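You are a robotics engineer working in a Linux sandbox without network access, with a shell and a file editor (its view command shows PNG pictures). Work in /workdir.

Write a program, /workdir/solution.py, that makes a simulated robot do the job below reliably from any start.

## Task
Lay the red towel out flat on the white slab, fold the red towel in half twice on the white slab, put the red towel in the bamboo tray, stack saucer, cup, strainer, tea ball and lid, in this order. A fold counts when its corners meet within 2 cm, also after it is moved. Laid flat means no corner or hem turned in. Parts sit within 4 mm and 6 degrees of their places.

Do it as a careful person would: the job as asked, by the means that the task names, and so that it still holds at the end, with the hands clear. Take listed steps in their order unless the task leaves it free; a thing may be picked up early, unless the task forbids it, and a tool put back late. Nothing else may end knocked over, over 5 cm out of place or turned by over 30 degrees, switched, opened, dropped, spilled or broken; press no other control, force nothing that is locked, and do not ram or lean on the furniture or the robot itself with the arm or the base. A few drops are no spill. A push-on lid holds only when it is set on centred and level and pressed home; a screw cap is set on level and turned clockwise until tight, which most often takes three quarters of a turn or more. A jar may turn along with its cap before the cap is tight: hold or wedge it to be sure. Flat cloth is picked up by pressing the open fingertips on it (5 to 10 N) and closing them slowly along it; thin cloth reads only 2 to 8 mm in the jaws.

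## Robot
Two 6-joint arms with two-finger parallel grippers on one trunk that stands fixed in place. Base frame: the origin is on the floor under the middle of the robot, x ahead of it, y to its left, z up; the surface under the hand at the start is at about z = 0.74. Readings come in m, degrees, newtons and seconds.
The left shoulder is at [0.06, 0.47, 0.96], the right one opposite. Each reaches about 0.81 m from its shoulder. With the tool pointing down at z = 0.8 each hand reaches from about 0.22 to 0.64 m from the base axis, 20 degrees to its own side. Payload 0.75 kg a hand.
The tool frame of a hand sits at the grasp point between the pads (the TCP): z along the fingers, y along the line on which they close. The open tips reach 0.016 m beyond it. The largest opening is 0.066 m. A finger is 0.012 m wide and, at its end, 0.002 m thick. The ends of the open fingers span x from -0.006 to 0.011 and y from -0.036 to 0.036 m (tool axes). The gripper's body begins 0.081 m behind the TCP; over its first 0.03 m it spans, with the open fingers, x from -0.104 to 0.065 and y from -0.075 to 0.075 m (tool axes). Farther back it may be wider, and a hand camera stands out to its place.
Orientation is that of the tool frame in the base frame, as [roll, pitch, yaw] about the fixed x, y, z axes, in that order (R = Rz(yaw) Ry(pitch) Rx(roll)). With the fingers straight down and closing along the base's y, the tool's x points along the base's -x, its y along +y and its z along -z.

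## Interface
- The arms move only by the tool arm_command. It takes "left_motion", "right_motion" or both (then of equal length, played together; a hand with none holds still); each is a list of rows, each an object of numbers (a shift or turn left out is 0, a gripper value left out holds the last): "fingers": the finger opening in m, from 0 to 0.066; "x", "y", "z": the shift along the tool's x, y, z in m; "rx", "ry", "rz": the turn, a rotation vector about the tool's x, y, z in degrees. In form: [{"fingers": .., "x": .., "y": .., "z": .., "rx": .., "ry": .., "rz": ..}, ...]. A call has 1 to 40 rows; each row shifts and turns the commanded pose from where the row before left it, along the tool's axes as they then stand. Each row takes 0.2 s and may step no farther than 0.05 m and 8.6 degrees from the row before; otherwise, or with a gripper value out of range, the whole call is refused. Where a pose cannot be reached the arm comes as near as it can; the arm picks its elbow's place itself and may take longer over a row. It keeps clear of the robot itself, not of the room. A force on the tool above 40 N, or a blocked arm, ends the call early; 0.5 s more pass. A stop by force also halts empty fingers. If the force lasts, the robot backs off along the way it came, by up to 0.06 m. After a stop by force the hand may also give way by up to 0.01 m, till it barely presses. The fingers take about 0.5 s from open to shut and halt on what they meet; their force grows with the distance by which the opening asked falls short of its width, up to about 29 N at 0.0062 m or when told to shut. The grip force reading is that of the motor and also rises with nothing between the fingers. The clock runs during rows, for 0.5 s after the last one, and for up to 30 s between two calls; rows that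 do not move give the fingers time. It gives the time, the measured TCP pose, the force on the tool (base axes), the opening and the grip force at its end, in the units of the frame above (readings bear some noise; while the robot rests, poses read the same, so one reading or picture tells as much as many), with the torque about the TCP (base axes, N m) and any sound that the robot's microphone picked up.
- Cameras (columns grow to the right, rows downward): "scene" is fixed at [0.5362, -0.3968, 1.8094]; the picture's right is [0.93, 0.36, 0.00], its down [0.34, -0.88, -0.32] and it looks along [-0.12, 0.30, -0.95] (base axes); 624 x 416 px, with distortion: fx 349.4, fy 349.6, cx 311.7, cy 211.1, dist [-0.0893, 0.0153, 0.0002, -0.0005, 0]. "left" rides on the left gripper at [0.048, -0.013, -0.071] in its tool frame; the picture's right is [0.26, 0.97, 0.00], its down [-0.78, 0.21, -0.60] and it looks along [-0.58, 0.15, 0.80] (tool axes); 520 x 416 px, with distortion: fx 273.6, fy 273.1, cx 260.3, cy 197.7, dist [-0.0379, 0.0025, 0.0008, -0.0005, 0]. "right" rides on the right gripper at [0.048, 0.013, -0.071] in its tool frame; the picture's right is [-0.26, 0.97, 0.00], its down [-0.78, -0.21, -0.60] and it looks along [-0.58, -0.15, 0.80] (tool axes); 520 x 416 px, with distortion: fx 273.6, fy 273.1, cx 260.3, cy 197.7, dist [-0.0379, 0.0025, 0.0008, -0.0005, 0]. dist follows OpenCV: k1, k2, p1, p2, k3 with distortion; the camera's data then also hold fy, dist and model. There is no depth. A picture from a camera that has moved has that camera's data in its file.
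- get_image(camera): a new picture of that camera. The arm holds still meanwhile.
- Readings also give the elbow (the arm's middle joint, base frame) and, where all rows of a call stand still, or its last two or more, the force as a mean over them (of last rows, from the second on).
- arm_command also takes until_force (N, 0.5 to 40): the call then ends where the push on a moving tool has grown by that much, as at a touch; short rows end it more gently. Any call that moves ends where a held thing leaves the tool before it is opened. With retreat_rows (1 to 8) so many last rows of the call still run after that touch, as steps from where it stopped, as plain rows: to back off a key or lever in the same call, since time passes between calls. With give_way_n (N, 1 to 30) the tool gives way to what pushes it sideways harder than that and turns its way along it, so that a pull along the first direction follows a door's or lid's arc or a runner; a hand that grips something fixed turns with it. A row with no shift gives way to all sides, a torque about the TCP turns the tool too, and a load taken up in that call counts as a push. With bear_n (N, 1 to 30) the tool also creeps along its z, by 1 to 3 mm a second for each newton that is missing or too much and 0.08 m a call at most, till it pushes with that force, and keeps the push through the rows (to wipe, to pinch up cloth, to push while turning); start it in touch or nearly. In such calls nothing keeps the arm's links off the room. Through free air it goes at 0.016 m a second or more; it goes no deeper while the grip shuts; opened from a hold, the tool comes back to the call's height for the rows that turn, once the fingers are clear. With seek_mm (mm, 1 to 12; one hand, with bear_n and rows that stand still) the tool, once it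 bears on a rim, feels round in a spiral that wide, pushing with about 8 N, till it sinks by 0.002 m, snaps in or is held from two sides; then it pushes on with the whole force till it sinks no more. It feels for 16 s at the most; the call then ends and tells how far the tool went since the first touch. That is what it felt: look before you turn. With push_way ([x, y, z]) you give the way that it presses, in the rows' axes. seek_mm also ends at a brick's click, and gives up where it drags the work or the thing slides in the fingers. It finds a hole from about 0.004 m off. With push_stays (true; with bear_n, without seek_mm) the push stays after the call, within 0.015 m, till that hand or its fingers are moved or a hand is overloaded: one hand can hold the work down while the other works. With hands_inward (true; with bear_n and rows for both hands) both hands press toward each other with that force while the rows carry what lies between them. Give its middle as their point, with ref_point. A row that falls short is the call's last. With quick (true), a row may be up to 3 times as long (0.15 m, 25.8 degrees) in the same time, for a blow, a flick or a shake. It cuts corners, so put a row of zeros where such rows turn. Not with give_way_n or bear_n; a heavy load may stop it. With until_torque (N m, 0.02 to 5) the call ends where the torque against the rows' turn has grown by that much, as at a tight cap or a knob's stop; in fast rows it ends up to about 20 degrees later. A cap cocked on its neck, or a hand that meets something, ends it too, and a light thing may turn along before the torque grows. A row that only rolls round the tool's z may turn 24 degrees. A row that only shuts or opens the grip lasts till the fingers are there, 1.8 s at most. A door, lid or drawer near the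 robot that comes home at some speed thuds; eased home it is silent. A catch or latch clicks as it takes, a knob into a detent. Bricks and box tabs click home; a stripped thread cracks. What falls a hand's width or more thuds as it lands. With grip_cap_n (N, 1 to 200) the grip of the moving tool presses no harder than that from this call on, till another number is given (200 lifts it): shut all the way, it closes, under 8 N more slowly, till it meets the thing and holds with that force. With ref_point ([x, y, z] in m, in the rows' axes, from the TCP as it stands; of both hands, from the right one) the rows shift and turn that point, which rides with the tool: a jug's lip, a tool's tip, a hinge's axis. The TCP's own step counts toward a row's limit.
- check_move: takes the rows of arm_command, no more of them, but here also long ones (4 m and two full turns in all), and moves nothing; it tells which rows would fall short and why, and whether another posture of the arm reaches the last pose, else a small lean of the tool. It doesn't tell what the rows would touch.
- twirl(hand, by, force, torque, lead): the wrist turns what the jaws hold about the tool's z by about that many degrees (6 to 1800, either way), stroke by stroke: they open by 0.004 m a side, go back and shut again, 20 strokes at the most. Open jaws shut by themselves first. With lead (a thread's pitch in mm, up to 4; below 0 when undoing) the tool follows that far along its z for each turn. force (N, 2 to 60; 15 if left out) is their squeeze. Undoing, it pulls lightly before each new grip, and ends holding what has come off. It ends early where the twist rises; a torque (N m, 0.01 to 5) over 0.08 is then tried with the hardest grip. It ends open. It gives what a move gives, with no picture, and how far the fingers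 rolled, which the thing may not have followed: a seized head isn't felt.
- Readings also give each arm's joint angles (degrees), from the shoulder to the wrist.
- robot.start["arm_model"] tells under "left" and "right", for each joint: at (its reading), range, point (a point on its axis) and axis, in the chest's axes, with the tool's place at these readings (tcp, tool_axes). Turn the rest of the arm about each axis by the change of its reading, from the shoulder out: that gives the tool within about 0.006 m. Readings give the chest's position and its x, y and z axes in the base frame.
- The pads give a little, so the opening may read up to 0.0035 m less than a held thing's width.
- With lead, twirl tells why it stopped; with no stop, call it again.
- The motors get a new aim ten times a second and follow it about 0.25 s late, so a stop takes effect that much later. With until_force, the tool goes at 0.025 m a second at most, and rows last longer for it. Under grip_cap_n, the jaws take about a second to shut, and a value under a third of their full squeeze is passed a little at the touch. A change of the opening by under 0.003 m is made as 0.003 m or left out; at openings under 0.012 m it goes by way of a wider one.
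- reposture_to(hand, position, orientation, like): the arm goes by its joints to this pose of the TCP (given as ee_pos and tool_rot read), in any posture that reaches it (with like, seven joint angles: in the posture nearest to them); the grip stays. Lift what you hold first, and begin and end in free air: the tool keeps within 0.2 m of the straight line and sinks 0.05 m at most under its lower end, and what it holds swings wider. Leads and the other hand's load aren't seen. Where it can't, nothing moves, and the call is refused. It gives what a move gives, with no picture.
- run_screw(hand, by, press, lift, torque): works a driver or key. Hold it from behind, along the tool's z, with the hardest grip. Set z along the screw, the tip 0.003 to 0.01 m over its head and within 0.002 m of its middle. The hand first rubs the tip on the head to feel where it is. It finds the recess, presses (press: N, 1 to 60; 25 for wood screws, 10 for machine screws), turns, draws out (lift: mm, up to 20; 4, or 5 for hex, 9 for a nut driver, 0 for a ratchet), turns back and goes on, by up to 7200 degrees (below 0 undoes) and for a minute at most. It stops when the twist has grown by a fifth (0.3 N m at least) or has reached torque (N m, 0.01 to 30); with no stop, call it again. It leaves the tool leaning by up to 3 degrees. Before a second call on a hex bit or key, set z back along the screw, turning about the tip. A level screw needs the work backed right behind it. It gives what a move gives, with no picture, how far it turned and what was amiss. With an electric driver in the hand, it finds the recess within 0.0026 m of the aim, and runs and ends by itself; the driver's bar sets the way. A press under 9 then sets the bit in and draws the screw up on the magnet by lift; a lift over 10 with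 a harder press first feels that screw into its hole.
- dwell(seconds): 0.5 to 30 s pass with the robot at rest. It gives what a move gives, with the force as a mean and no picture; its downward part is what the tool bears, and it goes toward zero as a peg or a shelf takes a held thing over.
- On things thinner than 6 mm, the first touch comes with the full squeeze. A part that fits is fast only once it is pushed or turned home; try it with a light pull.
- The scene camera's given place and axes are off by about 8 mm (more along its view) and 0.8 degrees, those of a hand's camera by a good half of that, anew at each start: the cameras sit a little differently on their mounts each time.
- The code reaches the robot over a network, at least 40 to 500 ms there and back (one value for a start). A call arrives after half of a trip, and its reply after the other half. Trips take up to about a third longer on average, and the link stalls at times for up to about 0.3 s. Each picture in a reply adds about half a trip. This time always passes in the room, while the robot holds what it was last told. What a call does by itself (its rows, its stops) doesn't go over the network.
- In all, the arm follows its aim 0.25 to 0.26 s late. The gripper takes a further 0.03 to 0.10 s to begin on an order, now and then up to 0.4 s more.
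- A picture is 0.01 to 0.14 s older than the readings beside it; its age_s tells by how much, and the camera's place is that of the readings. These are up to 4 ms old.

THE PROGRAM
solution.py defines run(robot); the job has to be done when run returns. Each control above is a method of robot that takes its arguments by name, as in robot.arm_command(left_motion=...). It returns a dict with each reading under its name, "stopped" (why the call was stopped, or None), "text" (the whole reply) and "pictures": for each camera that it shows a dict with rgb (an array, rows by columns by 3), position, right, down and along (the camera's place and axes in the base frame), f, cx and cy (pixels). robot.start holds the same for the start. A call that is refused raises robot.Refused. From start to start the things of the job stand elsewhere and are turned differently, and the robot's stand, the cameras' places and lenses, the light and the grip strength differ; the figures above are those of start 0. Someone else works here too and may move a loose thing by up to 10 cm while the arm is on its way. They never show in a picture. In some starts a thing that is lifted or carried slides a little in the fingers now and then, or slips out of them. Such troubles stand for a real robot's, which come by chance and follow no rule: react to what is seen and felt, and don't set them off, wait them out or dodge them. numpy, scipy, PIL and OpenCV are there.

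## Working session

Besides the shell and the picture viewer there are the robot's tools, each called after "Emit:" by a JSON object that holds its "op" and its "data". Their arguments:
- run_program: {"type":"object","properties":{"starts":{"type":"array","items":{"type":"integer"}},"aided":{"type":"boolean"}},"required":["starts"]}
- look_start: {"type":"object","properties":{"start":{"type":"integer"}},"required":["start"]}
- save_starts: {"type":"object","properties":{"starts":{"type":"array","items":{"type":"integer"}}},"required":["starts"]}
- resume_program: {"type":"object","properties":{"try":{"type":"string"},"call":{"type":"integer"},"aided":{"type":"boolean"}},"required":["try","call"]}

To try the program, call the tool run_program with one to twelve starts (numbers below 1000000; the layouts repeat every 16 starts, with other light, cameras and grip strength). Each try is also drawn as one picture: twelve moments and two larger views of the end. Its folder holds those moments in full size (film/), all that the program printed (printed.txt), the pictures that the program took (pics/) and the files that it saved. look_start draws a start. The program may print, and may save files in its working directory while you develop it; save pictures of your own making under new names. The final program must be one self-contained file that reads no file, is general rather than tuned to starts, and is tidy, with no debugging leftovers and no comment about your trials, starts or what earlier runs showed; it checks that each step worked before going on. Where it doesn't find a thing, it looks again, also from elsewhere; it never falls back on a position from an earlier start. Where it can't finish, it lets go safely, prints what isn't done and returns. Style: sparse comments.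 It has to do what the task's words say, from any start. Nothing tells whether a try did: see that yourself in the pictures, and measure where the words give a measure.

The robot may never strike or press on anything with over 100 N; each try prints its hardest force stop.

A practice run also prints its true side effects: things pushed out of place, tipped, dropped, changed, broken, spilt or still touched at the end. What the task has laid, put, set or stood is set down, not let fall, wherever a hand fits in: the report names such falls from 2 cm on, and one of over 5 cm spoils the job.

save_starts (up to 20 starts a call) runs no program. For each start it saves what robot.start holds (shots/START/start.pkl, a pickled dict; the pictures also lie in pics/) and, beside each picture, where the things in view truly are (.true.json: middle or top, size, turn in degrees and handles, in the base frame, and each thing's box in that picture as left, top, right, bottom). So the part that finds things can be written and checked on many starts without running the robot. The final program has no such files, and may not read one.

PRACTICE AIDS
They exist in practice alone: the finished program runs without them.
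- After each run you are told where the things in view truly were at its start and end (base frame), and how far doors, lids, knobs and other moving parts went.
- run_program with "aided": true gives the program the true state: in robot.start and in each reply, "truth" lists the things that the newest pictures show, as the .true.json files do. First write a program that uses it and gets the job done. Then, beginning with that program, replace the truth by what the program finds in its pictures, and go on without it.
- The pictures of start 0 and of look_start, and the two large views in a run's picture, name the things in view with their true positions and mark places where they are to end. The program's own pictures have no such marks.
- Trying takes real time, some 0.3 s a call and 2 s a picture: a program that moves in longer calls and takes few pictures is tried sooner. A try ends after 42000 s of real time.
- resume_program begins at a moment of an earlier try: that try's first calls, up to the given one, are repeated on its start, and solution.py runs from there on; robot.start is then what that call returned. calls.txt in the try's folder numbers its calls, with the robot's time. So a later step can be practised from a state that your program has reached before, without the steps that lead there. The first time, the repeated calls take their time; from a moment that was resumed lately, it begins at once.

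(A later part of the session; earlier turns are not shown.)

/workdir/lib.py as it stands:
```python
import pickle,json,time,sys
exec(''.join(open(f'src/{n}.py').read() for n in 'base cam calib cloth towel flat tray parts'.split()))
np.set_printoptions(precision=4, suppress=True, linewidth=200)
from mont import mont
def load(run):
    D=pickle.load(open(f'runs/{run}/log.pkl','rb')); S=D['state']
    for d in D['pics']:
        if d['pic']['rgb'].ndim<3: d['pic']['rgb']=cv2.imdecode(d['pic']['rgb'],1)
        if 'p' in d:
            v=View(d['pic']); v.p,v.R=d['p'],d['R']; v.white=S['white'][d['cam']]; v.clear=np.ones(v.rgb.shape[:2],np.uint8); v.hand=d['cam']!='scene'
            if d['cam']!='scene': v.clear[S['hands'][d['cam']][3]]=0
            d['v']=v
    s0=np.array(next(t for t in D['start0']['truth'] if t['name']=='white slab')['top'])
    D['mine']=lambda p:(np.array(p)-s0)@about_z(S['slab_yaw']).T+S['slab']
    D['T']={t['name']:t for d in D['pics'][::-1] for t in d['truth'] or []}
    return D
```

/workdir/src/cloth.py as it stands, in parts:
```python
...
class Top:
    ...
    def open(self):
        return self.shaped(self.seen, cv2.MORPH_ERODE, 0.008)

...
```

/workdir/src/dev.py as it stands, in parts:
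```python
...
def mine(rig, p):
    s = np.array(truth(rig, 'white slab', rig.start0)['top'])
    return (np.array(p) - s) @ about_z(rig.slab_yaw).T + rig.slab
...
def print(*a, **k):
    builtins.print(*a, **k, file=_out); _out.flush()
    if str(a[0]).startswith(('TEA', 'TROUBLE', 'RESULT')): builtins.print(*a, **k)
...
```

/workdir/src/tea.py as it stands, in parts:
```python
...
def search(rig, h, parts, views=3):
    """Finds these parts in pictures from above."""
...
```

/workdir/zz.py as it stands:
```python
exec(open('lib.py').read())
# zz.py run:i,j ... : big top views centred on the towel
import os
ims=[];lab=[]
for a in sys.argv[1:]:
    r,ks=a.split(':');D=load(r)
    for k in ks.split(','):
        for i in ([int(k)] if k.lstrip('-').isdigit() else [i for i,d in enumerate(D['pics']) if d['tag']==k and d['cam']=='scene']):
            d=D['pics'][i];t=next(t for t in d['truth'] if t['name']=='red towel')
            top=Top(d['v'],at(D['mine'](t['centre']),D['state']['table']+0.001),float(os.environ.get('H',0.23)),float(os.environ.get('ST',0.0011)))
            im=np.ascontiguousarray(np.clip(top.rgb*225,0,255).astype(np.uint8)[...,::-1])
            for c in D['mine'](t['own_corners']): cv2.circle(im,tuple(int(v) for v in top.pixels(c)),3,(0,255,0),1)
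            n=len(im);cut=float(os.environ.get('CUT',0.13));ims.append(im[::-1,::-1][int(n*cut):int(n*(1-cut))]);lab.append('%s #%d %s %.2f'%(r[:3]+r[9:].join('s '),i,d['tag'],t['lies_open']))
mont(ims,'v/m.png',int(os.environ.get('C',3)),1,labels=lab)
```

Emit:
{"op": "run_program", "data": {"starts": [0,1,2,3,4,5,6,7,8,9,10,11], "aided": true}}

```text
start 0: the program ran to its end; ended at 661 s after 364 calls; force stops 0; side effects: towel tray was pushed out of place; picture: runs/122_start0/film.png
truly, at the start (base frame, m): red towel middle [0.526, 0.111, 0.76], its own corners [[0.582, 0.207, 0.742], [0.473, 0.121, 0.741], [0.503, -0.007, 0.741], [0.597, 0.148, 0.744]], 25% lying open; white slab top [0.448, -0.02, 0.74], turned -90.0 degrees; towel tray top [0.464, -0.36, 0.746], turned -104.0 degrees; green saucer middle [0.318, 0.258, 0.757], turned -25.0 degrees; green tea cup middle [0.421, 0.372, 0.783], turned -90.0 degrees; tea strainer middle [0.634, 0.316, 0.761], turned 72.0 degrees; pressed tea ball middle [0.535, 0.277, 0.762], turned -91.0 degrees; green cup lid middle [0.309, 0.372, 0.766], turned 86.0 degrees; tea board middle [0.423, 0.325, 0.747], turned -90.0 degrees
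truly, at the end (base frame, m): red towel middle [0.433, -0.047, 0.745], its own corners [[0.503, 0.147, 0.752], [0.262, -0.107, 0.741], [0.468, -0.271, 0.744], [0.338, -0.01, 0.743]], 59% lying open; white slab top [0.448, -0.02, 0.74], turned -90.0 degrees; towel tray top [0.425, -0.467, 0.746], turned -90.0 degrees; green saucer middle [0.318, 0.258, 0.757], turned -25.0 degrees; green tea cup middle [0.421, 0.372, 0.783], turned -90.0 degrees; tea strainer middle [0.634, 0.316, 0.761], turned 72.0 degrees; pressed tea ball middle [0.535, 0.277, 0.762], turned -91.0 degrees; green cup lid middle [0.309, 0.372, 0.766], turned 86.0 degrees; bamboo tray middle [0.425, -0.467, 0.751], turned -90.0 degrees; tea board middle [0.423, 0.325, 0.747], turned -90.0 degrees

start 1: the program ran to its end; ended at 802 s after 407 calls; force stops 0; side effects: towel tray was pushed out of place; picture: runs/122_start1/film.png
truly, at the start (base frame, m): red towel middle [0.51, 0.071, 0.762], its own corners [[0.546, 0.179, 0.742], [0.462, 0.063, 0.741], [0.536, -0.044, 0.741], [0.604, 0.169, 0.741]], 24% lying open; white slab top [0.448, -0.02, 0.74], turned -90.0 degrees; towel tray top [0.408, -0.339, 0.746], turned -89.0 degrees; green saucer middle [0.306, 0.364, 0.757], turned -4.0 degrees; green tea cup middle [0.402, 0.37, 0.783], turned -92.0 degrees; tea strainer middle [0.427, 0.254, 0.771], turned -108.0 degrees; pressed tea ball middle [0.512, 0.271, 0.762], turned -94.0 degrees; green cup lid middle [0.548, 0.386, 0.766], turned 112.0 degrees; tea board middle [0.402, 0.323, 0.747], turned -92.0 degrees; bamboo tray middle [0.408, -0.339, 0.751], turned -89.0 degrees
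truly, at the end (base frame, m): red towel middle [0.502, -0.095, 0.743], its own corners [[0.357, -0.259, 0.742], [0.407, 0.117, 0.741], [0.558, 0.054, 0.742], [0.578, -0.221, 0.748]], 82% lying open; white slab top [0.448, -0.02, 0.74], turned -90.0 degrees; towel tray top [0.427, -0.476, 0.746], turned -90.0 degrees; green saucer middle [0.306, 0.364, 0.757], turned -4.0 degrees; green tea cup middle [0.402, 0.37, 0.783], turned -92.0 degrees; tea strainer middle [0.427, 0.254, 0.771], turned -108.0 degrees; pressed tea ball middle [0.512, 0.271, 0.762], turned -94.0 degrees; green cup lid middle [0.548, 0.386, 0.766], turned 112.0 degrees; bamboo tray middle [0.427, -0.476, 0.751], turned -90.0 degrees; tea board middle [0.402, 0.323, 0.747], turned -92.0 degrees

start 2: the program ran to its end; ended at 634 s after 347 calls; force stops 0; side effects: towel tray was pushed out of place; picture: runs/122_start2/film.png
truly, at the start (base frame, m): red towel middle [0.595, 0.174, 0.762], its own corners [[0.614, 0.284, 0.742], [0.545, 0.157, 0.741], [0.584, 0.044, 0.741], [0.68, 0.236, 0.741]], 23% lying open; white slab top [0.448, 0.03, 0.74], turned -90.0 degrees; towel tray top [0.466, -0.365, 0.746], turned -78.0 degrees; green saucer middle [0.314, 0.348, 0.757], turned -168.0 degrees; green tea cup middle [0.676, 0.348, 0.773], turned 108.0 degrees; tea strainer middle [0.435, 0.305, 0.771], turned 163.0 degrees; pressed tea ball middle [0.535, 0.327, 0.762], turned -91.0 degrees; green cup lid middle [0.483, 0.446, 0.766], turned 3.0 degrees; tea board middle [0.423, 0.375, 0.747], turned -90.0 degrees; bamboo tray middle [0.466, -0.365, 0.751], turned -78.0 degrees
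truly, at the end (base frame, m): red towel middle [0.402, -0.028, 0.75], its own corners [[0.307, -0.092, 0.748], [0.303, -0.064, 0.764], [0.339, -0.112, 0.748], [0.332, -0.11, 0.741]], 25% lying open; white slab top [0.448, 0.03, 0.74], turned -90.0 degrees; towel tray top [0.432, -0.468, 0.746], turned -90.0 degrees; green saucer middle [0.314, 0.348, 0.757], turned -168.0 degrees; green tea cup middle [0.676, 0.348, 0.773], turned 108.0 degrees; tea strainer middle [0.435, 0.305, 0.771], turned 163.0 degrees; pressed tea ball middle [0.535, 0.327, 0.762], turned -91.0 degrees; green cup lid middle [0.483, 0.446, 0.766], turned 3.0 degrees; tea board middle [0.423, 0.375, 0.747], turned -90.0 degrees; bamboo tray middle [0.432, -0.468, 0.751], turned -90.0 degrees

start 3: the program ran to its end; ended at 541 s after 250 calls; force stops 0; side effects: towel tray was pushed out of place; picture: runs/122_start3/film.png
truly, at the start (base frame, m): red towel middle [0.507, 0.099, 0.762], its own corners [[0.529, 0.206, 0.741], [0.463, 0.086, 0.741], [0.537, -0.018, 0.741], [0.594, 0.161, 0.741]], 22% lying open; white slab top [0.448, -0.02, 0.74], turned -90.0 degrees; towel tray top [0.44, -0.411, 0.746], turned -95.0 degrees; green saucer middle [0.344, 0.3, 0.757], turned -163.0 degrees; green tea cup middle [0.472, 0.354, 0.783], turned -87.0 degrees; tea strainer middle [0.499, 0.272, 0.771], turned 15.0 degrees; pressed tea ball middle [0.59, 0.265, 0.762], turned -89.0 degrees; green cup lid middle [0.71, 0.282, 0.756], turned -15.0 degrees; tea board middle [0.476, 0.307, 0.747], turned -87.0 degrees
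truly, at the end (base frame, m): red towel middle [0.427, -0.027, 0.742], its own corners [[0.309, 0.177, 0.747], [0.289, -0.184, 0.753], [0.549, -0.235, 0.741], [0.56, 0.16, 0.747]], 93% lying open; white slab top [0.448, -0.02, 0.74], turned -90.0 degrees; towel tray top [0.426, -0.472, 0.746], turned -89.0 degrees; green saucer middle [0.344, 0.3, 0.757], turned -163.0 degrees; green tea cup middle [0.472, 0.354, 0.783], turned -87.0 degrees; tea strainer middle [0.499, 0.272, 0.771], turned 15.0 degrees; pressed tea ball middle [0.59, 0.265, 0.762], turned -89.0 degrees; green cup lid middle [0.71, 0.282, 0.756], turned -15.0 degrees; bamboo tray middle [0.426, -0.472, 0.751], turned -89.0 degrees; tea board middle [0.476, 0.307, 0.747], turned -87.0 degrees

start 4: the program ran to its end; ended at 714 s after 393 calls; force stops 0; side effects: towel tray was pushed out of place; picture: runs/122_start4/film.png
truly, at the start (base frame, m): red towel middle [0.569, 0.129, 0.764], its own corners [[0.626, 0.22, 0.741], [0.52, 0.125, 0.741], [0.514, 0.022, 0.741], [0.688, 0.154, 0.741]], 22% lying open; white slab top [0.448, 0.03, 0.74], turned -90.0 degrees; towel tray top [0.437, -0.258, 0.746], turned -76.0 degrees; green saucer middle [0.302, 0.361, 0.757], turned 94.0 degrees; green tea cup middle [0.408, 0.405, 0.783], turned -88.0 degrees; tea strainer middle [0.439, 0.311, 0.771], turned -88.0 degrees; pressed tea ball middle [0.526, 0.315, 0.762], turned -89.0 degrees; green cup lid middle [0.678, 0.369, 0.756], turned -109.0 degrees; tea board middle [0.412, 0.358, 0.747], turned -88.0 degrees; bamboo tray middle [0.437, -0.258, 0.751], turned -76.0 degrees
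truly, at the end (base frame, m): red towel middle [0.415, 0.027, 0.742], its own corners [[0.26, -0.144, 0.754], [0.392, 0.152, 0.765], [0.57, 0.182, 0.76], [0.523, -0.184, 0.745]], 88% lying open; white slab top [0.448, 0.03, 0.74], turned -90.0 degrees; towel tray top [0.64, -0.338, 0.746], turned 36.0 degrees; green saucer middle [0.302, 0.361, 0.757], turned 94.0 degrees; green tea cup middle [0.408, 0.405, 0.783], turned -88.0 degrees; tea strainer middle [0.439, 0.311, 0.771], turned -88.0 degrees; pressed tea ball middle [0.526, 0.315, 0.762], turned -89.0 degrees; green cup lid middle [0.678, 0.369, 0.756], turned -109.0 degrees; tea board middle [0.412, 0.358, 0.747], turned -88.0 degrees

start 5: the program ran to its end; ended at 563 s after 239 calls; force stops 0; side effects: towel tray was pushed out of place; picture: runs/122_start5/film.png
truly, at the start (base frame, m): red towel middle [0.585, 0.047, 0.761], its own corners [[0.565, 0.155, 0.741], [0.541, 0.019, 0.742], [0.63, -0.052, 0.741], [0.652, 0.103, 0.741]], 20% lying open; white slab top [0.498, -0.02, 0.74], turned -90.0 degrees; towel tray top [0.433, -0.326, 0.746], turned -94.0 degrees; green saucer middle [0.365, 0.244, 0.757], turned 48.0 degrees; green tea cup middle [0.52, 0.365, 0.783], turned -104.0 degrees; tea strainer middle [0.504, 0.241, 0.771], turned 36.0 degrees; pressed tea ball middle [0.596, 0.276, 0.762], turned -91.0 degrees; green cup lid middle [0.645, 0.346, 0.763], turned -104.0 degrees; tea board middle [0.484, 0.323, 0.747], turned -90.0 degrees; bamboo tray middle [0.433, -0.326, 0.751], turned -94.0 degrees
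truly, at the end (base frame, m): red towel middle [0.46, -0.012, 0.743], its own corners [[0.38, 0.21, 0.742], [0.303, -0.161, 0.758], [0.567, -0.226, 0.741], [0.595, 0.155, 0.741]], 89% lying open; white slab top [0.498, -0.02, 0.74], turned -90.0 degrees; towel tray top [0.475, -0.469, 0.746], turned -89.0 degrees; green saucer middle [0.365, 0.244, 0.757], turned 48.0 degrees; green tea cup middle [0.52, 0.365, 0.783], turned -104.0 degrees; tea strainer middle [0.504, 0.241, 0.771], turned 36.0 degrees; pressed tea ball middle [0.596, 0.276, 0.762], turned -91.0 degrees; green cup lid middle [0.645, 0.346, 0.763], turned -104.0 degrees; bamboo tray middle [0.475, -0.469, 0.751], turned -89.0 degrees; tea board middle [0.484, 0.323, 0.747], turned -90.0 degrees

start 6: the program ran to its end; ended at 627 s after 305 calls; force stops 0; side effects: towel tray was pushed out of place; picture: runs/122_start6/film.png
truly, at the start (base frame, m): red towel middle [0.565, 0.076, 0.762], its own corners [[0.61, 0.183, 0.741], [0.508, 0.082, 0.742], [0.561, -0.024, 0.741], [0.677, 0.101, 0.749]], 19% lying open; white slab top [0.498, -0.02, 0.74], turned -90.0 degrees; towel tray top [0.459, -0.415, 0.746], turned -82.0 degrees; green saucer middle [0.325, 0.243, 0.757], turned 113.0 degrees; green tea cup middle [0.451, 0.369, 0.783], turned -90.0 degrees; tea strainer middle [0.469, 0.25, 0.771], turned -160.0 degrees; pressed tea ball middle [0.565, 0.274, 0.762], turned -92.0 degrees; green cup lid middle [0.586, 0.392, 0.766], turned -164.0 degrees; tea board middle [0.453, 0.322, 0.747], turned -90.0 degrees
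truly, at the end (base frame, m): red towel middle [0.413, -0.002, 0.744], its own corners [[0.352, -0.1, 0.746], [0.369, -0.082, 0.758], [0.355, -0.096, 0.741], [0.374, -0.092, 0.743]], 26% lying open; white slab top [0.498, -0.02, 0.74], turned -90.0 degrees; towel tray top [0.478, -0.467, 0.746], turned -89.0 degrees; green saucer middle [0.325, 0.243, 0.757], turned 113.0 degrees; green tea cup middle [0.451, 0.369, 0.783], turned -90.0 degrees; tea strainer middle [0.469, 0.25, 0.771], turned -160.0 degrees; pressed tea ball middle [0.565, 0.274, 0.762], turned -92.0 degrees; green cup lid middle [0.586, 0.392, 0.766], turned -164.0 degrees; bamboo tray middle [0.478, -0.467, 0.751], turned -89.0 degrees; tea board middle [0.453, 0.322, 0.747], turned -90.0 degrees

start 7: the program ran to its end; ended at 638 s after 332 calls; force stops 0; side effects: towel tray was pushed out of place; picture: runs/122_start7/film.png
truly, at the start (base frame, m): red towel middle [0.567, 0.102, 0.761], its own corners [[0.609, 0.216, 0.742], [0.519, 0.11, 0.741], [0.555, -0.01, 0.741], [0.668, 0.121, 0.741]], 25% lying open; white slab top [0.448, 0.03, 0.74], turned -90.0 degrees; towel tray top [0.386, -0.348, 0.746], turned -88.0 degrees; green saucer middle [0.681, 0.282, 0.747], turned -93.0 degrees; green tea cup middle [0.311, 0.442, 0.783], turned 166.0 degrees; tea strainer middle [0.433, 0.316, 0.771], turned 85.0 degrees; pressed tea ball middle [0.51, 0.318, 0.762], turned -92.0 degrees; green cup lid middle [0.565, 0.407, 0.762], turned -7.0 degrees; tea board middle [0.399, 0.367, 0.747], turned -91.0 degrees; bamboo tray middle [0.386, -0.348, 0.751], turned -88.0 degrees
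truly, at the end (base frame, m): red towel middle [0.417, -0.006, 0.745], its own corners [[0.361, -0.11, 0.742], [0.354, -0.097, 0.741], [0.371, -0.096, 0.754], [0.356, -0.092, 0.743]], 27% lying open; white slab top [0.448, 0.03, 0.74], turned -90.0 degrees; towel tray top [0.428, -0.47, 0.746], turned -89.0 degrees; green saucer middle [0.681, 0.282, 0.747], turned -93.0 degrees; green tea cup middle [0.311, 0.442, 0.783], turned 166.0 degrees; tea strainer middle [0.433, 0.316, 0.771], turned 85.0 degrees; pressed tea ball middle [0.51, 0.318, 0.762], turned -92.0 degrees; green cup lid middle [0.565, 0.407, 0.762], turned -7.0 degrees; bamboo tray middle [0.428, -0.47, 0.751], turned -89.0 degrees; tea board middle [0.399, 0.367, 0.747], turned -91.0 degrees

start 8: the program ran to its end; ended at 841 s after 409 calls; force stops 0; side effects: towel tray was pushed out of place; picture: runs/122_start8/film.png
truly, at the start (base frame, m): red towel middle [0.578, 0.054, 0.761], its own corners [[0.61, 0.162, 0.741], [0.527, 0.043, 0.741], [0.551, -0.066, 0.741], [0.642, 0.112, 0.741]], 19% lying open; white slab top [0.498, -0.07, 0.74], turned -90.0 degrees; towel tray top [0.457, -0.425, 0.746], turned -86.0 degrees; green saucer middle [0.426, 0.22, 0.757], turned -86.0 degrees; green tea cup middle [0.51, 0.302, 0.783], turned -86.0 degrees; tea strainer middle [0.544, 0.209, 0.771], turned -86.0 degrees; pressed tea ball middle [0.631, 0.216, 0.762], turned -87.0 degrees; green cup lid middle [0.612, 0.305, 0.766], turned -86.0 degrees; tea board middle [0.515, 0.255, 0.747], turned -86.0 degrees
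truly, at the end (base frame, m): red towel middle [0.465, -0.094, 0.742], its own corners [[0.6, 0.099, 0.742], [0.603, -0.279, 0.741], [0.329, -0.291, 0.752], [0.336, 0.094, 0.759]], 97% lying open; white slab top [0.498, -0.07, 0.74], turned -90.0 degrees; towel tray top [0.48, -0.498, 0.746], turned -90.0 degrees; green saucer middle [0.426, 0.22, 0.757], turned -86.0 degrees; green tea cup middle [0.51, 0.302, 0.783], turned -86.0 degrees; tea strainer middle [0.544, 0.209, 0.771], turned -86.0 degrees; pressed tea ball middle [0.631, 0.216, 0.762], turned -87.0 degrees; green cup lid middle [0.612, 0.305, 0.766], turned -86.0 degrees; bamboo tray middle [0.48, -0.498, 0.751], turned -90.0 degrees

start 9: the program ran to its end; ended at 938 s after 550 calls; force stops 0; side effects: towel tray was pushed out of place; picture: runs/122_start9/film.png
truly, at the start (base frame, m): red towel middle [0.563, 0.052, 0.76], its own corners [[0.603, 0.163, 0.741], [0.512, 0.047, 0.741], [0.54, -0.07, 0.741], [0.663, 0.089, 0.741]], 22% lying open; white slab top [0.448, -0.02, 0.74], turned -90.0 degrees; towel tray top [0.435, -0.298, 0.746], turned -84.0 degrees; green saucer middle [0.303, 0.278, 0.757], turned -137.0 degrees; green tea cup middle [0.668, 0.216, 0.773], turned -141.0 degrees; tea strainer middle [0.464, 0.261, 0.771], turned 169.0 degrees; pressed tea ball middle [0.53, 0.27, 0.762], turned -87.0 degrees; green cup lid middle [0.551, 0.357, 0.766], turned -88.0 degrees; bamboo tray middle [0.435, -0.298, 0.751], turned -84.0 degrees
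truly, at the end (base frame, m): red towel middle [0.42, -0.464, 0.752], its own corners [[0.311, -0.434, 0.747], [0.32, -0.43, 0.747], [0.323, -0.455, 0.758], [0.305, -0.423, 0.747]], 27% lying open; white slab top [0.448, -0.02, 0.74], turned -90.0 degrees; towel tray top [0.427, -0.472, 0.746], turned -91.0 degrees; green saucer middle [0.303, 0.278, 0.757], turned -137.0 degrees; green tea cup middle [0.668, 0.216, 0.773], turned -141.0 degrees; tea strainer middle [0.464, 0.261, 0.771], turned 169.0 degrees; pressed tea ball middle [0.53, 0.27, 0.762], turned -87.0 degrees; green cup lid middle [0.551, 0.357, 0.766], turned -88.0 degrees; bamboo tray middle [0.427, -0.472, 0.751], turned -91.0 degrees; tea board middle [0.415, 0.309, 0.747], turned -86.0 degrees

start 10: the program ran to its end; ended at 562 s after 320 calls; force stops 0; side effects: towel tray was pushed out of place; picture: runs/122_start10/film.png
truly, at the start (base frame, m): red towel middle [0.554, 0.105, 0.76], its own corners [[0.548, 0.225, 0.74], [0.489, 0.09, 0.741], [0.607, 0.009, 0.741], [0.583, 0.228, 0.741]], 27% lying open; white slab top [0.448, -0.02, 0.74], turned -90.0 degrees; towel tray top [0.421, -0.305, 0.746], turned -81.0 degrees; green saucer middle [0.315, 0.262, 0.758], turned -87.0 degrees; green tea cup middle [0.4, 0.342, 0.783], turned -87.0 degrees; tea strainer middle [0.49, 0.325, 0.772], turned -34.0 degrees; pressed tea ball middle [0.52, 0.254, 0.763], turned -97.0 degrees; green cup lid middle [0.747, 0.298, 0.756], turned -51.0 degrees; tea board middle [0.405, 0.295, 0.748], turned -87.0 degrees; bamboo tray middle [0.421, -0.305, 0.751], turned -81.0 degrees
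truly, at the end (base frame, m): red towel middle [0.421, -0.457, 0.751], its own corners [[0.314, -0.447, 0.753], [0.321, -0.418, 0.761], [0.308, -0.42, 0.749], [0.325, -0.408, 0.747]], 26% lying open; white slab top [0.448, -0.02, 0.74], turned -90.0 degrees; towel tray top [0.43, -0.464, 0.746], turned -89.0 degrees; green saucer middle [0.271, 0.247, 0.757], turned -108.0 degrees; green tea cup middle [0.38, 0.291, 0.783], turned -107.0 degrees; tea strainer middle [0.458, 0.243, 0.771], turned -54.0 degrees; pressed tea ball middle [0.459, 0.165, 0.761], turned -103.0 degrees; green cup lid middle [0.747, 0.298, 0.756], turned -51.0 degrees; bamboo tray middle [0.43, -0.464, 0.751], turned -89.0 degrees; tea board middle [0.368, 0.245, 0.747], turned -108.0 degrees

start 11: the program ran to its end; ended at 1130 s after 625 calls; force stops 0; side effects: towel tray was pushed out of place; picture: runs/122_start11/film.png
truly, at the start (base frame, m): red towel middle [0.598, 0.093, 0.761], its own corners [[0.636, 0.204, 0.742], [0.543, 0.086, 0.741], [0.574, -0.04, 0.741], [0.655, 0.157, 0.741]], 24% lying open; white slab top [0.498, 0.03, 0.74], turned -90.0 degrees; towel tray top [0.462, -0.335, 0.746], turned -120.0 degrees; green saucer middle [0.381, 0.341, 0.757], turned -93.0 degrees; green tea cup middle [0.542, 0.432, 0.783], turned -154.0 degrees; tea strainer middle [0.497, 0.316, 0.771], turned -93.0 degrees; pressed tea ball middle [0.584, 0.312, 0.762], turned -94.0 degrees; green cup lid middle [0.676, 0.446, 0.756], turned -137.0 degrees; tea board middle [0.474, 0.365, 0.747], turned -93.0 degrees; bamboo tray middle [0.462, -0.335, 0.751], turned -120.0 degrees
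truly, at the end (base frame, m): red towel middle [0.469, -0.452, 0.75], its own corners [[0.372, -0.398, 0.747], [0.375, -0.409, 0.749], [0.365, -0.397, 0.763], [0.39, -0.425, 0.765]], 26% lying open; white slab top [0.498, 0.03, 0.74], turned -90.0 degrees; towel tray top [0.478, -0.465, 0.746], turned -89.0 degrees; green saucer middle [0.381, 0.341, 0.757], turned -93.0 degrees; green tea cup middle [0.542, 0.432, 0.783], turned -154.0 degrees; tea strainer middle [0.497, 0.316, 0.771], turned -93.0 degrees; pressed tea ball middle [0.584, 0.312, 0.762], turned -94.0 degrees; green cup lid middle [0.676, 0.446, 0.756], turned -137.0 degrees; bamboo tray middle [0.478, -0.465, 0.751], turned -89.0 degrees; tea board middle [0.474, 0.365, 0.747], turned -93.0 degrees
```

```bash
cd /workdir && cat > sum.py <<'EOF'
import sys,re,glob
r=sys.argv[1]; ds=[f'runs/{r}_start{s}' for s in sys.argv[2:]] or sorted(glob.glob(f'runs/{r}_start*'),key=lambda d:int(d.split('start')[1]))
for d in ds:
    o=[]
    for l in open(d+'/mine.txt'):
        l=l.rstrip(); m=lambda p:re.search(p,l)
        if x:=m(r'^   end \[.*T (c\d \d+)'): o.append('E'+x[1].replace(' ',':'))
        elif x:=m(r'hangs (\S+) (?:T )?(\S+)'): o.append('H%s/%s'%(x[1][2:4],x[2][2:4]))
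        elif x:=m(r'taut (\S+)(.*)'): o.append('taut%s(%s)'%(x[1][2:],','.join(a+':'+b for a,b in re.findall(r'c(\d) (\d+)',x[2]))))
        elif x:=m(r'pinch.*gap (\S+)'):
            if not 0.0007<float(x[1])<0.016: o.append('miss')
        elif x:=m(r'\[smooth #(\d+).*open (\S+)'): o.append('#%s=%.0f'%(x[1],float(x[2])*100))
        elif x:=m(r'HEM (\d) (\w)'): o.append('S'+x[1]+'L'*(x[2]=='T'))
        elif x:=m(r'^   corner (\d) (None|\(np.float64\([\d.]+|\([\d.]+)'):
            e=re.search(r'[\d.]+$',x[2]); 
            if not e or float(e[0])>7: o.append('k%s:%s'%(x[1],'%.0f'%float(e[0]) if e else '-'))
        elif x:=m(r'^(FOLD1|FOLD2|STOWED) t=(\d+) pairs (\d+) (\d+) cross (\d+) (\d+) all (\d+)'): o.append('%s(%s)'%(x[1],' '.join(x.groups()[2:4 if x[1]=='FOLD1' else 7])))
        elif m(r'^(FLAT|FAILED|TROUBLE|RESULT|TEA|CHECK)|TURN|SLIP|^!!'): o.append('<'+re.sub(r"np.float64|array|'|Slip\(\) ",'',l.strip())[:(8 if 'SLIP' in l else 90)]+'>')
    print('==',d.split('start')[1],' '.join(o))
EOF
python3 sum.py 122
```

```text
== 0 H45/41 Ec0:3 taut430(0:28,2:4) Ec3:1 miss Ec3:2 taut300(3:30,2:3) #27=83 S1L #29=93 S1 #35=97 <FLAT 0.97 0.751 249.4> FOLD1(18 24) FOLD2(18 163 20 148 163) STOWED(21 154 4 156 157) <!! call not played 449.8 None ["right hand out of reach, approached as far as the arm can:> miss H39/36 Ec0:5 taut406(0:26,2:44) H45/42 Ec2:2 taut438(0:28,2:19) Ec1:2 taut336(0:28,1:20) #111=61 S2L <!! hands 2 mm apart 645.6> #113=59 <FAILED [flatten 1340] 658.6>
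== 1 H40/38 Ec0:2 taut426(0:29,2:30) Ec3:12 taut302(3:19,2:30) #26=80 S2L #28=93 S2 #33=96 S3 #38=98 <FLAT 0.98 0.748 229.4> <SLIP [(0> <FAILED [first_fold 1573, lead 1511, draw 933] 274.3> H22/17 Ec1:11 H39/35 Ec3:33 taut386(1:20,3:19) H36/37 Ec1:57 taut379(1:34,3:19) H39/34 Ec3:40 taut381(1:34,3:19) Ec2:9 taut314(2:21,3:19) #70=76 S2L <!! hands 5 mm apart 549.7> #72=84 S2L #74=76 S1L #76=73 S1L #78=71 S4 #80=87 S3 #82=90 <TURN> #88=69 S2L <!! hands 3 mm apart 765.8> #89=70 S3L #90=82 <FAILED [flatten 1340] 800.0>
== 2 H45/45 Ec0:1 taut430(2:8,0:22) Ec3:15 taut315(2:9,3:24) #25=84 S2L #26=78 S2L #28=73 S1L #30=71 S1L #32=67 S4 #34=65 <FAILED [flatten 1340] 306.7> H45/41 Ec2:6 taut432(2:18,0:26) Ec1:0 taut345(1:7,0:26) #45=84 S2L #46=85 S2 #52=98 k3:7 S3 #57=97 <FLAT 0.96 0.756 501.5> FOLD1(16 10) <SLIP [(0> <FAILED [second_fold 1607, lead 1511, draw 933] 622.1> <!! call not played 631.0 None ["right hand out of reach, approached as far as the arm can:> <!! call not played 632.8 None ["right hand out of reach, approached as far as the arm can:> <!! call not played 634.0 None ["right hand out of reach, approached as far as the arm can:>
== 3 H45/41 Ec0:1 taut432(0:23,2:40) Ec3:18 taut305(3:24,2:40) #25=76 S4 #26=87 S2L #28=96 S3 #29=96 S1L #30=94 S1L #32=92 S0L #34=90 S4 #36=98 S3L #37=84 <TURN> #43=85 S2L #44=77 S2L #45=77 S1L #47=79 S4 #48=94 S1L #50=83 S4 #51=92 <FAILED [flatten 1340] 539.3>
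== 4 H44/44 Ec0:1 taut430(2:7,0:18) Ec3:5 taut305(2:7,3:28) #25=93 S1 #26=94 S1 #31=95 S0 #36=95 S2 #41=96 <FLAT 0.96 0.755 237.6> FOLD1(21 9) <!! call not played 361.6 None ["right hand out of reach, approached as far as the arm can:> FOLD2(37 207 195 52 207) STOWED(35 274 259 54 274) <!! call not played 428.2 None ["right hand out of reach, approached as far as the arm can:> H32/10 <FAILED [flatten 1332, take_diagonal 1186, take_end 1103, end_of 1066] 465.2> H39/41 Ec1:28 taut424(1:28,3:22) Ec0:14 taut297(1:30,0:18) #119=70 S4 #121=75 S1L <!! hands 3 mm apart 629.1> #122=77 S1L #123=72 S0L #125=85 <FAILED [flatten 1340] 711.4>
== 5 H45/45 Ec2:5 taut434(0:26,2:27) Ec3:35 miss Ec3:34 taut297(3:40,2:28) #28=86 S1L #30=91 S1L #31=84 S1L #33=83 <FAILED [flatten 1340] 305.7> H45/44 Ec3:26 taut421(3:25,1:7) Ec0:1 taut310(0:14,1:8) #44=85 S2L #46=87 S1L #47=80 S4 #48=88 S1L #49=82 S4 #51=89 S0L <FAILED Trouble(the left hand does not reach [ 0.59 -0.02  0.74]) [flatten 1335, smooth 132>
== 6 H45/44 Ec0:1 taut423(0:18,2:54) Ec3:6 taut276(3:18,2:61) #25=81 S1L #27=94 k3:- S3 #32=95 S2 #33=98 k3:- S3 #39=98 k3:- S3 #44=98 k3:- <TURN> #54=98 S2 #59=99 k2:9 <FLAT 0.99 0.755 415.1> <!! call not played 454.3 None [right hand out of reach, approached as far as the arm can: > <!! call not played 455.6 None [right hand out of reach, approached as far as the arm can: > <!! call not played 457.5 None [right hand out of reach, approached as far as the arm can: > FOLD1(23 19) <!! hands 6 mm apart 554.5> <!! hands 7 mm apart 560.9> FOLD2(28 20 24 26 28) <FAILED Trouble(the right hand does not reach [0.52 0.01 0.74]) [stow 1650, take_spine 1630>
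== 7 H44/44 Ec2:4 taut418(0:25,2:17) Ec1:1 taut294(0:25,1:26) #26=41 <FAILED [flatten 1340] 159.4> H43/39 Ec3:11 taut428(3:14,1:39) Ec2:2 taut317(3:15,2:12) #36=83 S2L #38=80 S1L #39=87 S2L #40=83 S4 #41=92 S2L #42=87 S4 #44=92 S3L #45=89 S4 #47=97 <FLAT 0.97 0.751 465.6> FOLD1(14 23) FOLD2(15 19 19 21 21) <FAILED Trouble(the right hand does not reach [0.52 0.01 0.74]) [stow 1650, take_spine 1630>
== 8 H41/43 Ec0:11 taut436(0:28,2:17) Ec3:12 taut352(3:22,2:16) #26=85 S1L #28=90 S1 #29=98 <FLAT 0.99 0.757 235.7> FOLD1(10 16) <!! hands 6 mm apart 374.1> <!! hands 6 mm apart 379.6> FOLD2(12 24 39 31 39) STOWED(12 31 26 21 31) H22/18 Ec1:30 H23/24 Ec2:9 H42/39 Ec0:6 taut433(0:32,2:26) Ec1:1 taut339(0:32,1:5) #110=91 S0 #112=96 S0 #113=96 S1 #114=98 S0 #115=96 <TURN> #121=95 S1 #122=97 S0 <FAILED Trouble(the left hand does not reach [ 0.58 -0.03  0.75]) [flatten 1338, smooth 132>
== 9 miss H45/43 Ec0:2 taut435(0:21,2:16) Ec3:18 miss Ec3:16 taut319(3:22,2:16) #28=83 S1L #30=94 S1 #31=96 S1 #32=97 k1:12 S1 #37=97 k1:13 <TURN> #47=99 <FLAT 0.99 0.752 318.2> FOLD1(17 23) <!! hands 7 mm apart 422.6> <!! hands 5 mm apart 426.9> FOLD2(195 20 29 188 195) <FAILED Trouble(the right hand does not reach [ 0.53 -0.    0.74]) [stow 1650, take_spine 1> H32/33 Ec3:18 taut380(3:3,1:78) H44/41 Ec1:15 taut431(3:3,1:16) Ec2:0 taut321(3:4,2:10) #117=87 S2L #118=92 S1 #119=97 k1:8 S1 #125=97 k1:9 S1 #130=98 k1:9 S1 #135=98 k1:8 <FLAT 0.98 0.758 746.8> FOLD1(14 25) <!! hands 1 mm apart 850.2> <!! hands 3 mm apart 854.5> FOLD2(10 48 20 28 48) STOWED(10 38 13 27 38)
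== 10 Ec1:59 H39/34 Ec0:2 taut380(2:101,0:17) H42/34 Ec2:64 taut382(2:42,0:18) H35/32 Ec0:3 taut381(2:41,0:16) H45/42 Ec2:4 miss Ec2:3 taut434(2:30,0:16) Ec1:10 taut337(1:19,0:16) #39=94 <FLAT 0.98 0.752 373.0> FOLD1(25 55) FOLD2(18 34 29 19 34) STOWED(31 21 41 18 41) <!! call not played 560.1 None ["right hand out of reach, approached as far as the arm can:> <!! call not played 561.8 None ["right hand out of reach, approached as far as the arm can:>
== 11 H45/41 Ec0:5 taut431(0:28,2:19) Ec3:0 taut338(3:3,2:19) #26=78 S2L #28=85 S2 #29=97 <FLAT 0.98 0.759 217.7> FOLD1(7 9) FOLD2(13 4 11 6 13) STOWED(13 40 8 33 43) H22/17 Ec1:24 H45/42 Ec3:15 taut425(1:23,3:28) Ec0:5 taut291(1:23,0:23) #109=86 S1L #111=87 S2L #113=83 S3L #115=87 S4 #117=96 k3:9 S3 #122=96 k3:11 <TURN> #132=82 S2L #133=81 S1L #134=80 S2L #136=81 S1L #137=81 S3L #139=79 S0L #141=93 <FLAT 0.96 0.753 939.9> <!! call not played 969.7 None [right hand out of reach, approached as far as the arm can: > <!! call not played 970.6 None [right hand out of reach, approached as far as the arm can: > <!! call not played 971.3 stopped in row 1 (left hand): the arm was blocked (arm near the o> FOLD1(15 18) <!! hands 2 mm apart 1044.3> <!! hands 5 mm apart 1048.4> FOLD2(7 28 25 20 28) STOWED(12 38 37 21 38)
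```

```bash
cd /workdir && H=.24 ST=.0016 C=6 CUT=0.1 python3 zz.py 122_start0:27,29,35 122_start1:26,28,33 122_start2:25,26,28,45,46,52 122_start3:25,26,28,29,30,32 122_start5:28,30,31,44,46,47 122_start7:26,36,38,39,40,41
```

```text
(no output)
```

View /workdir/v/m.png

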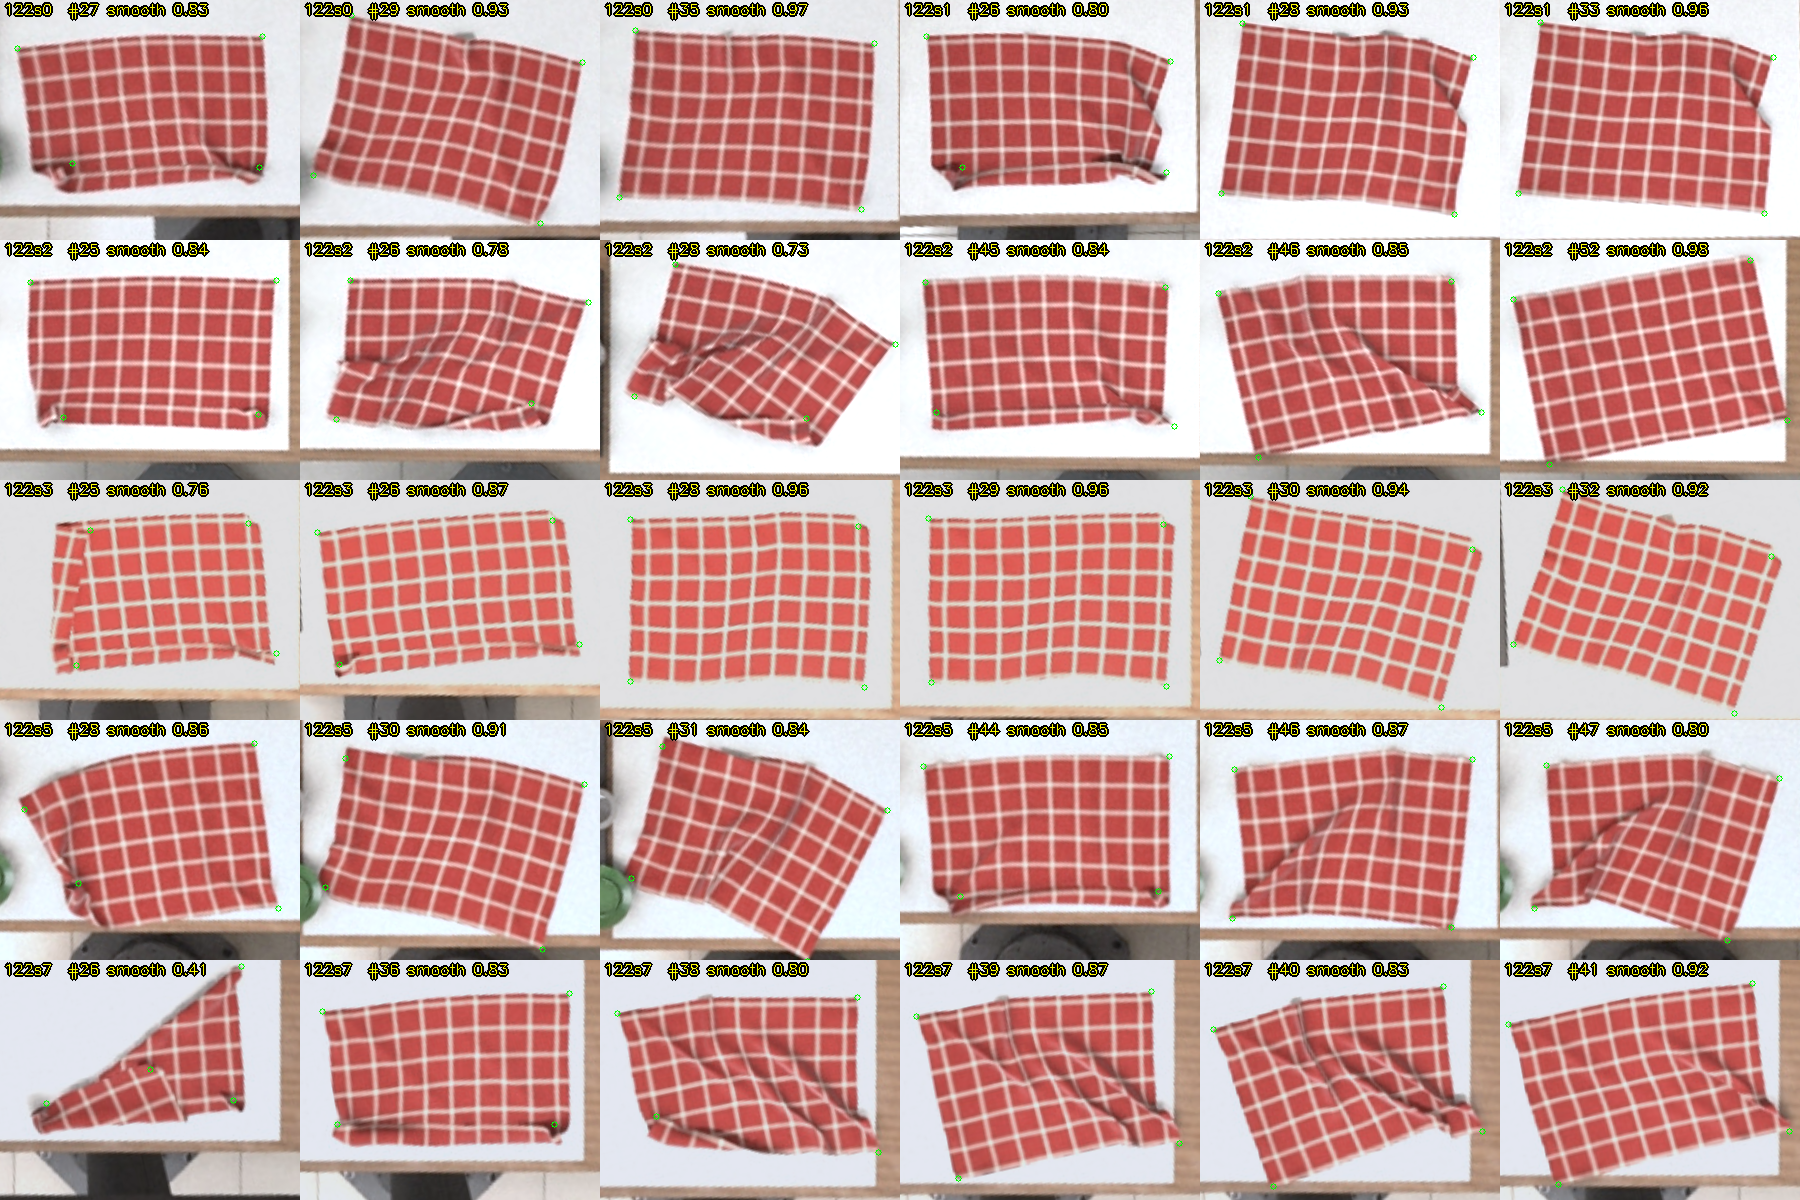

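```bash
cd /workdir && for s in 0 2 4 6 7 8 9 10 11; do echo "== $s"; awk '/^FLAT/{f=1} /^FOLD1/{print; f=0} f' runs/122_start$s/mine.txt | grep -E "^(jaws|FOLD1|over|land)" | sed -E 's/ t=[0-9]+//; s/cross.*all [0-9]+//; s/, /,/g' | awk '/^land/{n=0} {n++; if (n==4||n==5||n==7||n==10) print}'; done
```

```text
== 0
over 8 pairs 41 40  [[18,118,46],[5,132,10],[-2,-135,1],[18,-127,35]] hands [19,117,17] [20,-118,17] 0.0016 0.0025
jaws pairs 35 36  [[18,119,39],[5,133,10],[-2,-135,1],[18,-126,30]] hands [20,118,10] [20,-117,12] 0.0016 0.0025
jaws pairs 18 24  [[-13,134,9],[4,134,5],[-3,-135,1],[-25,-127,6]] hands [-7,124,42] [-5,-122,45] 0.0398 0.0394
FOLD1 pairs 18 24  [[-19,133,7],[-2,134,3],[-7,-135,1],[-29,-126,3]]
== 2
over 15 pairs 36 37  [[-7,-137,9],[18,-138,35],[23,131,31],[0,133,1]] hands [22,114,16] [21,-114,16] 0.0017 0.002
jaws pairs 35 31  [[-7,-136,5],[17,-138,30],[20,131,25],[0,133,1]] hands [19,114,11] [20,-114,10] 0.0017 0.002
jaws pairs 16 10  [[-7,-136,7],[4,-145,10],[5,131,10],[1,134,1]] hands [-9,115,43] [-8,-115,45] 0.0397 0.0397
FOLD1 pairs 16 10  [[-13,-135,5],[-1,-145,6],[5,132,10],[1,135,1]]
== 4
over 15 pairs 48 27  [[1,139,7],[22,121,46],[19,-139,18],[-2,-136,1]] hands [20,118,16] [20,-118,17] 0.0015 0.0023
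jaws pairs 44 24  [[1,139,6],[23,121,40],[19,-138,13],[-2,-136,1]] hands [21,118,10] [20,-117,11] 0.0015 0.0023
jaws pairs 21 9  [[1,139,1],[-9,127,16],[7,-138,2],[-2,-136,1]] hands [-7,117,44] [-7,-117,45] 0.0403 0.0403
FOLD1 pairs 21 9  [[-4,139,1],[-13,127,16],[3,-138,2],[-6,-136,1]]
== 6
over 13 pairs 37 25  [[21,-128,31],[0,-137,1],[3,137,3],[21,125,14]] hands [22,114,17] [19,-114,17] 0.0023 0.0021
jaws pairs 31 20  [[23,-129,26],[6,-138,1],[2,137,3],[19,126,6]] hands [20,115,9] [21,-115,12] 0.0023 0.0021
jaws pairs 21 11  [[3,-127,19],[3,-138,1],[1,136,1],[6,127,3]] hands [-9,116,41] [-8,-115,46] 0.0398 0.0395
FOLD1 pairs 23 19  [[-3,-127,21],[-2,-138,1],[-5,135,1],[-6,115,2]]
== 7
over 8 pairs 22 36  [[19,130,10],[0,137,1],[1,-136,1],[21,-110,17]] hands [20,116,17] [21,-118,15] 0.0021 0.0018
jaws pairs 20 35  [[20,131,3],[1,138,1],[0,-136,1],[20,-109,13]] hands [20,117,10] [20,-116,11] 0.0021 0.0018
jaws pairs 12 27  [[10,131,3],[1,138,1],[-2,-137,1],[8,-120,19]] hands [-6,118,43] [-8,-118,45] 0.0399 0.0396
FOLD1 pairs 14 23  [[7,129,3],[-4,137,1],[-5,-137,1],[2,-123,18]]
== 8
over 12 pairs 20 42  [[20,133,9],[1,133,2],[-1,-139,1],[20,-129,36]] hands [20,122,17] [19,-119,16] 0.0025 0.0017
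jaws pairs 20 36  [[21,129,5],[1,132,2],[3,-141,1],[21,-129,30]] hands [21,118,13] [19,-119,10] 0.0025 0.0017
jaws pairs 4 15  [[-2,132,5],[1,132,2],[-2,-141,1],[-2,-136,15]] hands [-9,118,45] [-8,-120,45] 0.0395 0.0395
FOLD1 pairs 10 16  [[-11,132,6],[-2,133,2],[-8,-139,1],[-9,-135,16]]
== 9
over 18 pairs 27 26  [[18,-140,22],[2,-137,1],[1,135,4],[22,121,11]] hands [20,116,17] [23,-115,18] 0.0021 0.0023
jaws pairs 20 26  [[16,-140,14],[2,-137,1],[1,135,2],[23,122,4]] hands [21,117,10] [20,-115,10] 0.0021 0.0023
jaws pairs 13 20  [[-8,-137,10],[2,-137,1],[1,135,3],[14,121,3]] hands [-6,117,42] [-8,-118,45] 0.04 0.0402
FOLD1 pairs 17 23  [[-18,-131,6],[-3,-137,1],[-7,134,4],[7,116,3]]
over 17 pairs 36 46  [[22,127,33],[2,137,5],[-1,-138,3],[20,-111,34]] hands [20,118,17] [20,-117,18] 0.0018 0.0016
jaws pairs 32 41  [[21,126,27],[3,138,4],[1,-140,1],[19,-112,26]] hands [19,118,11] [19,-119,10] 0.0018 0.0016
jaws pairs 13 33  [[-8,130,7],[3,138,3],[-1,-139,1],[4,-123,29]] hands [-8,119,42] [-7,-119,45] 0.0406 0.0402
FOLD1 pairs 14 25  [[-13,131,7],[-2,138,2],[-6,-139,1],[-6,-128,24]]
== 10
over 10 pairs 35 41  [[-9,-139,9],[19,-126,26],[19,130,28],[35,103,1]] hands [19,112,19] [20,-114,18] 0.002 0.002
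jaws pairs 34 36  [[-9,-140,8],[20,-125,18],[22,130,19],[36,102,1]] hands [21,111,12] [21,-113,11] 0.002 0.002
jaws pairs 26 54  [[-8,-141,7],[12,-125,3],[-15,119,3],[36,102,1]] hands [-7,114,42] [-6,-115,45] 0.0398 0.0398
FOLD1 pairs 25 55  [[-15,-140,6],[5,-125,3],[-15,121,3],[36,102,1]]
== 11
over 12 pairs 24 51  [[20,124,30],[8,128,10],[-6,-139,5],[23,-131,46]] hands [19,113,17] [21,-113,17] 0.002 0.002
jaws pairs 21 45  [[22,123,24],[7,125,10],[-4,-139,6],[22,-131,42]] hands [21,113,11] [21,-113,13] 0.002 0.002
jaws pairs 6 9  [[11,132,11],[8,127,10],[-6,-138,7],[-11,-135,14]] hands [-5,116,44] [-3,-114,45] 0.04 0.04
FOLD1 pairs 7 9  [[7,129,15],[3,128,9],[-11,-138,4],[-16,-135,11]]
over 12 pairs 22 27  [[2,128,3],[22,126,11],[18,-137,26],[16,-128,1]] hands [22,113,16] [20,-114,17] 0.0022 0.002
jaws pairs 19 20  [[-1,127,5],[19,127,4],[21,-137,20],[19,-129,1]] hands [20,114,9] [22,-114,11] 0.0022 0.002
jaws pairs 8 18  [[-1,127,1],[7,129,2],[2,-136,7],[18,-130,1]] hands [-10,115,44] [-6,-115,44] 0.0398 0.0398
FOLD1 pairs 15 18  [[-6,127,2],[10,127,3],[-5,-136,4],[12,-129,1]]
```

```bash
cd /workdir && H=.17 ST=.0011 C=6 CUT=0.1 python3 zz.py $(for s in 0 2 4 6 7 8 9 10 11; do echo 122_start$s:first_fold; done); grep -h "not played" runs/122_start{0,2,4,6,10,11}/mine.txt | cut -c1-260
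```

```text
!! call not played 449.8 None ["right hand out of reach, approached as far as the arm can: row 4 (row 4: the arm would meet the robot's body; short by 0.014 m and 6.0 degrees)"]
!! call not played 631.0 None ["right hand out of reach, approached as far as the arm can: row 11 (row 11: the arm would meet the robot's body; short by 0.014 m and 0.0 degrees)"]
!! call not played 632.8 None ["right hand out of reach, approached as far as the arm can: row 1 (row 1: the arm would meet the robot's body; short by 0.03 m and 0.0 degrees)"]
!! call not played 634.0 None ["right hand out of reach, approached as far as the arm can: row 1 (row 1: the arm would meet the robot's body; short by 0.032 m and 6.0 degrees)"]
!! call not played 361.6 None ["right hand out of reach, approached as far as the arm can: row 8 (row 8: the arm would meet the robot's body; short by 0.005 m and 0.0 degrees)"]
!! call not played 428.2 None ["right hand out of reach, approached as far as the arm can: row 5 (row 5: the arm would meet the robot's body; short by 0.009 m and 5.0 degrees)"]
!! call not played 454.3 None ['right hand out of reach, approached as far as the arm can: row 2 (row 2: the arm would meet the other arm; short by 0.01 m and 2.0 degrees)']
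!! call not played 455.6 None ['right hand out of reach, approached as far as the arm can: row 2 (row 2: the arm would meet the other arm; short by 0.012 m and 1.0 degrees)']
!! call not played 457.5 None ['right hand out of reach, approached as far as the arm can: row 5 (row 5: the arm would meet the other arm; short by 0.004 m and 0.0 degrees)']
!! call not played 560.1 None ["right hand out of reach, approached as far as the arm can: row 8 (row 8: the arm would meet the robot's body; short by 0.006 m and 1.0 degrees)"]
!! call not played 561.8 None ["right hand out of reach, approached as far as the arm can: row 2 (row 2: the arm can't take that pose from this posture; short by 0.018 m and 3.0 degrees)"]
!! call not played 969.7 None ['right hand out of reach, approached as far as the arm can: row 6 (row 6: the arm would meet the other arm; short by 0.005 m and 0.0 degrees)']
!! call not played 970.6 None ['right hand out of reach, approached as far as the arm can: row 1 (row 1: the arm would meet the other arm; short by 0.009 m and 1.0 degrees)']
!! call not played 971.3 stopped in row 1 (left hand): the arm was blocked (arm near the other arm); the commanded pose is now the measured one []
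```

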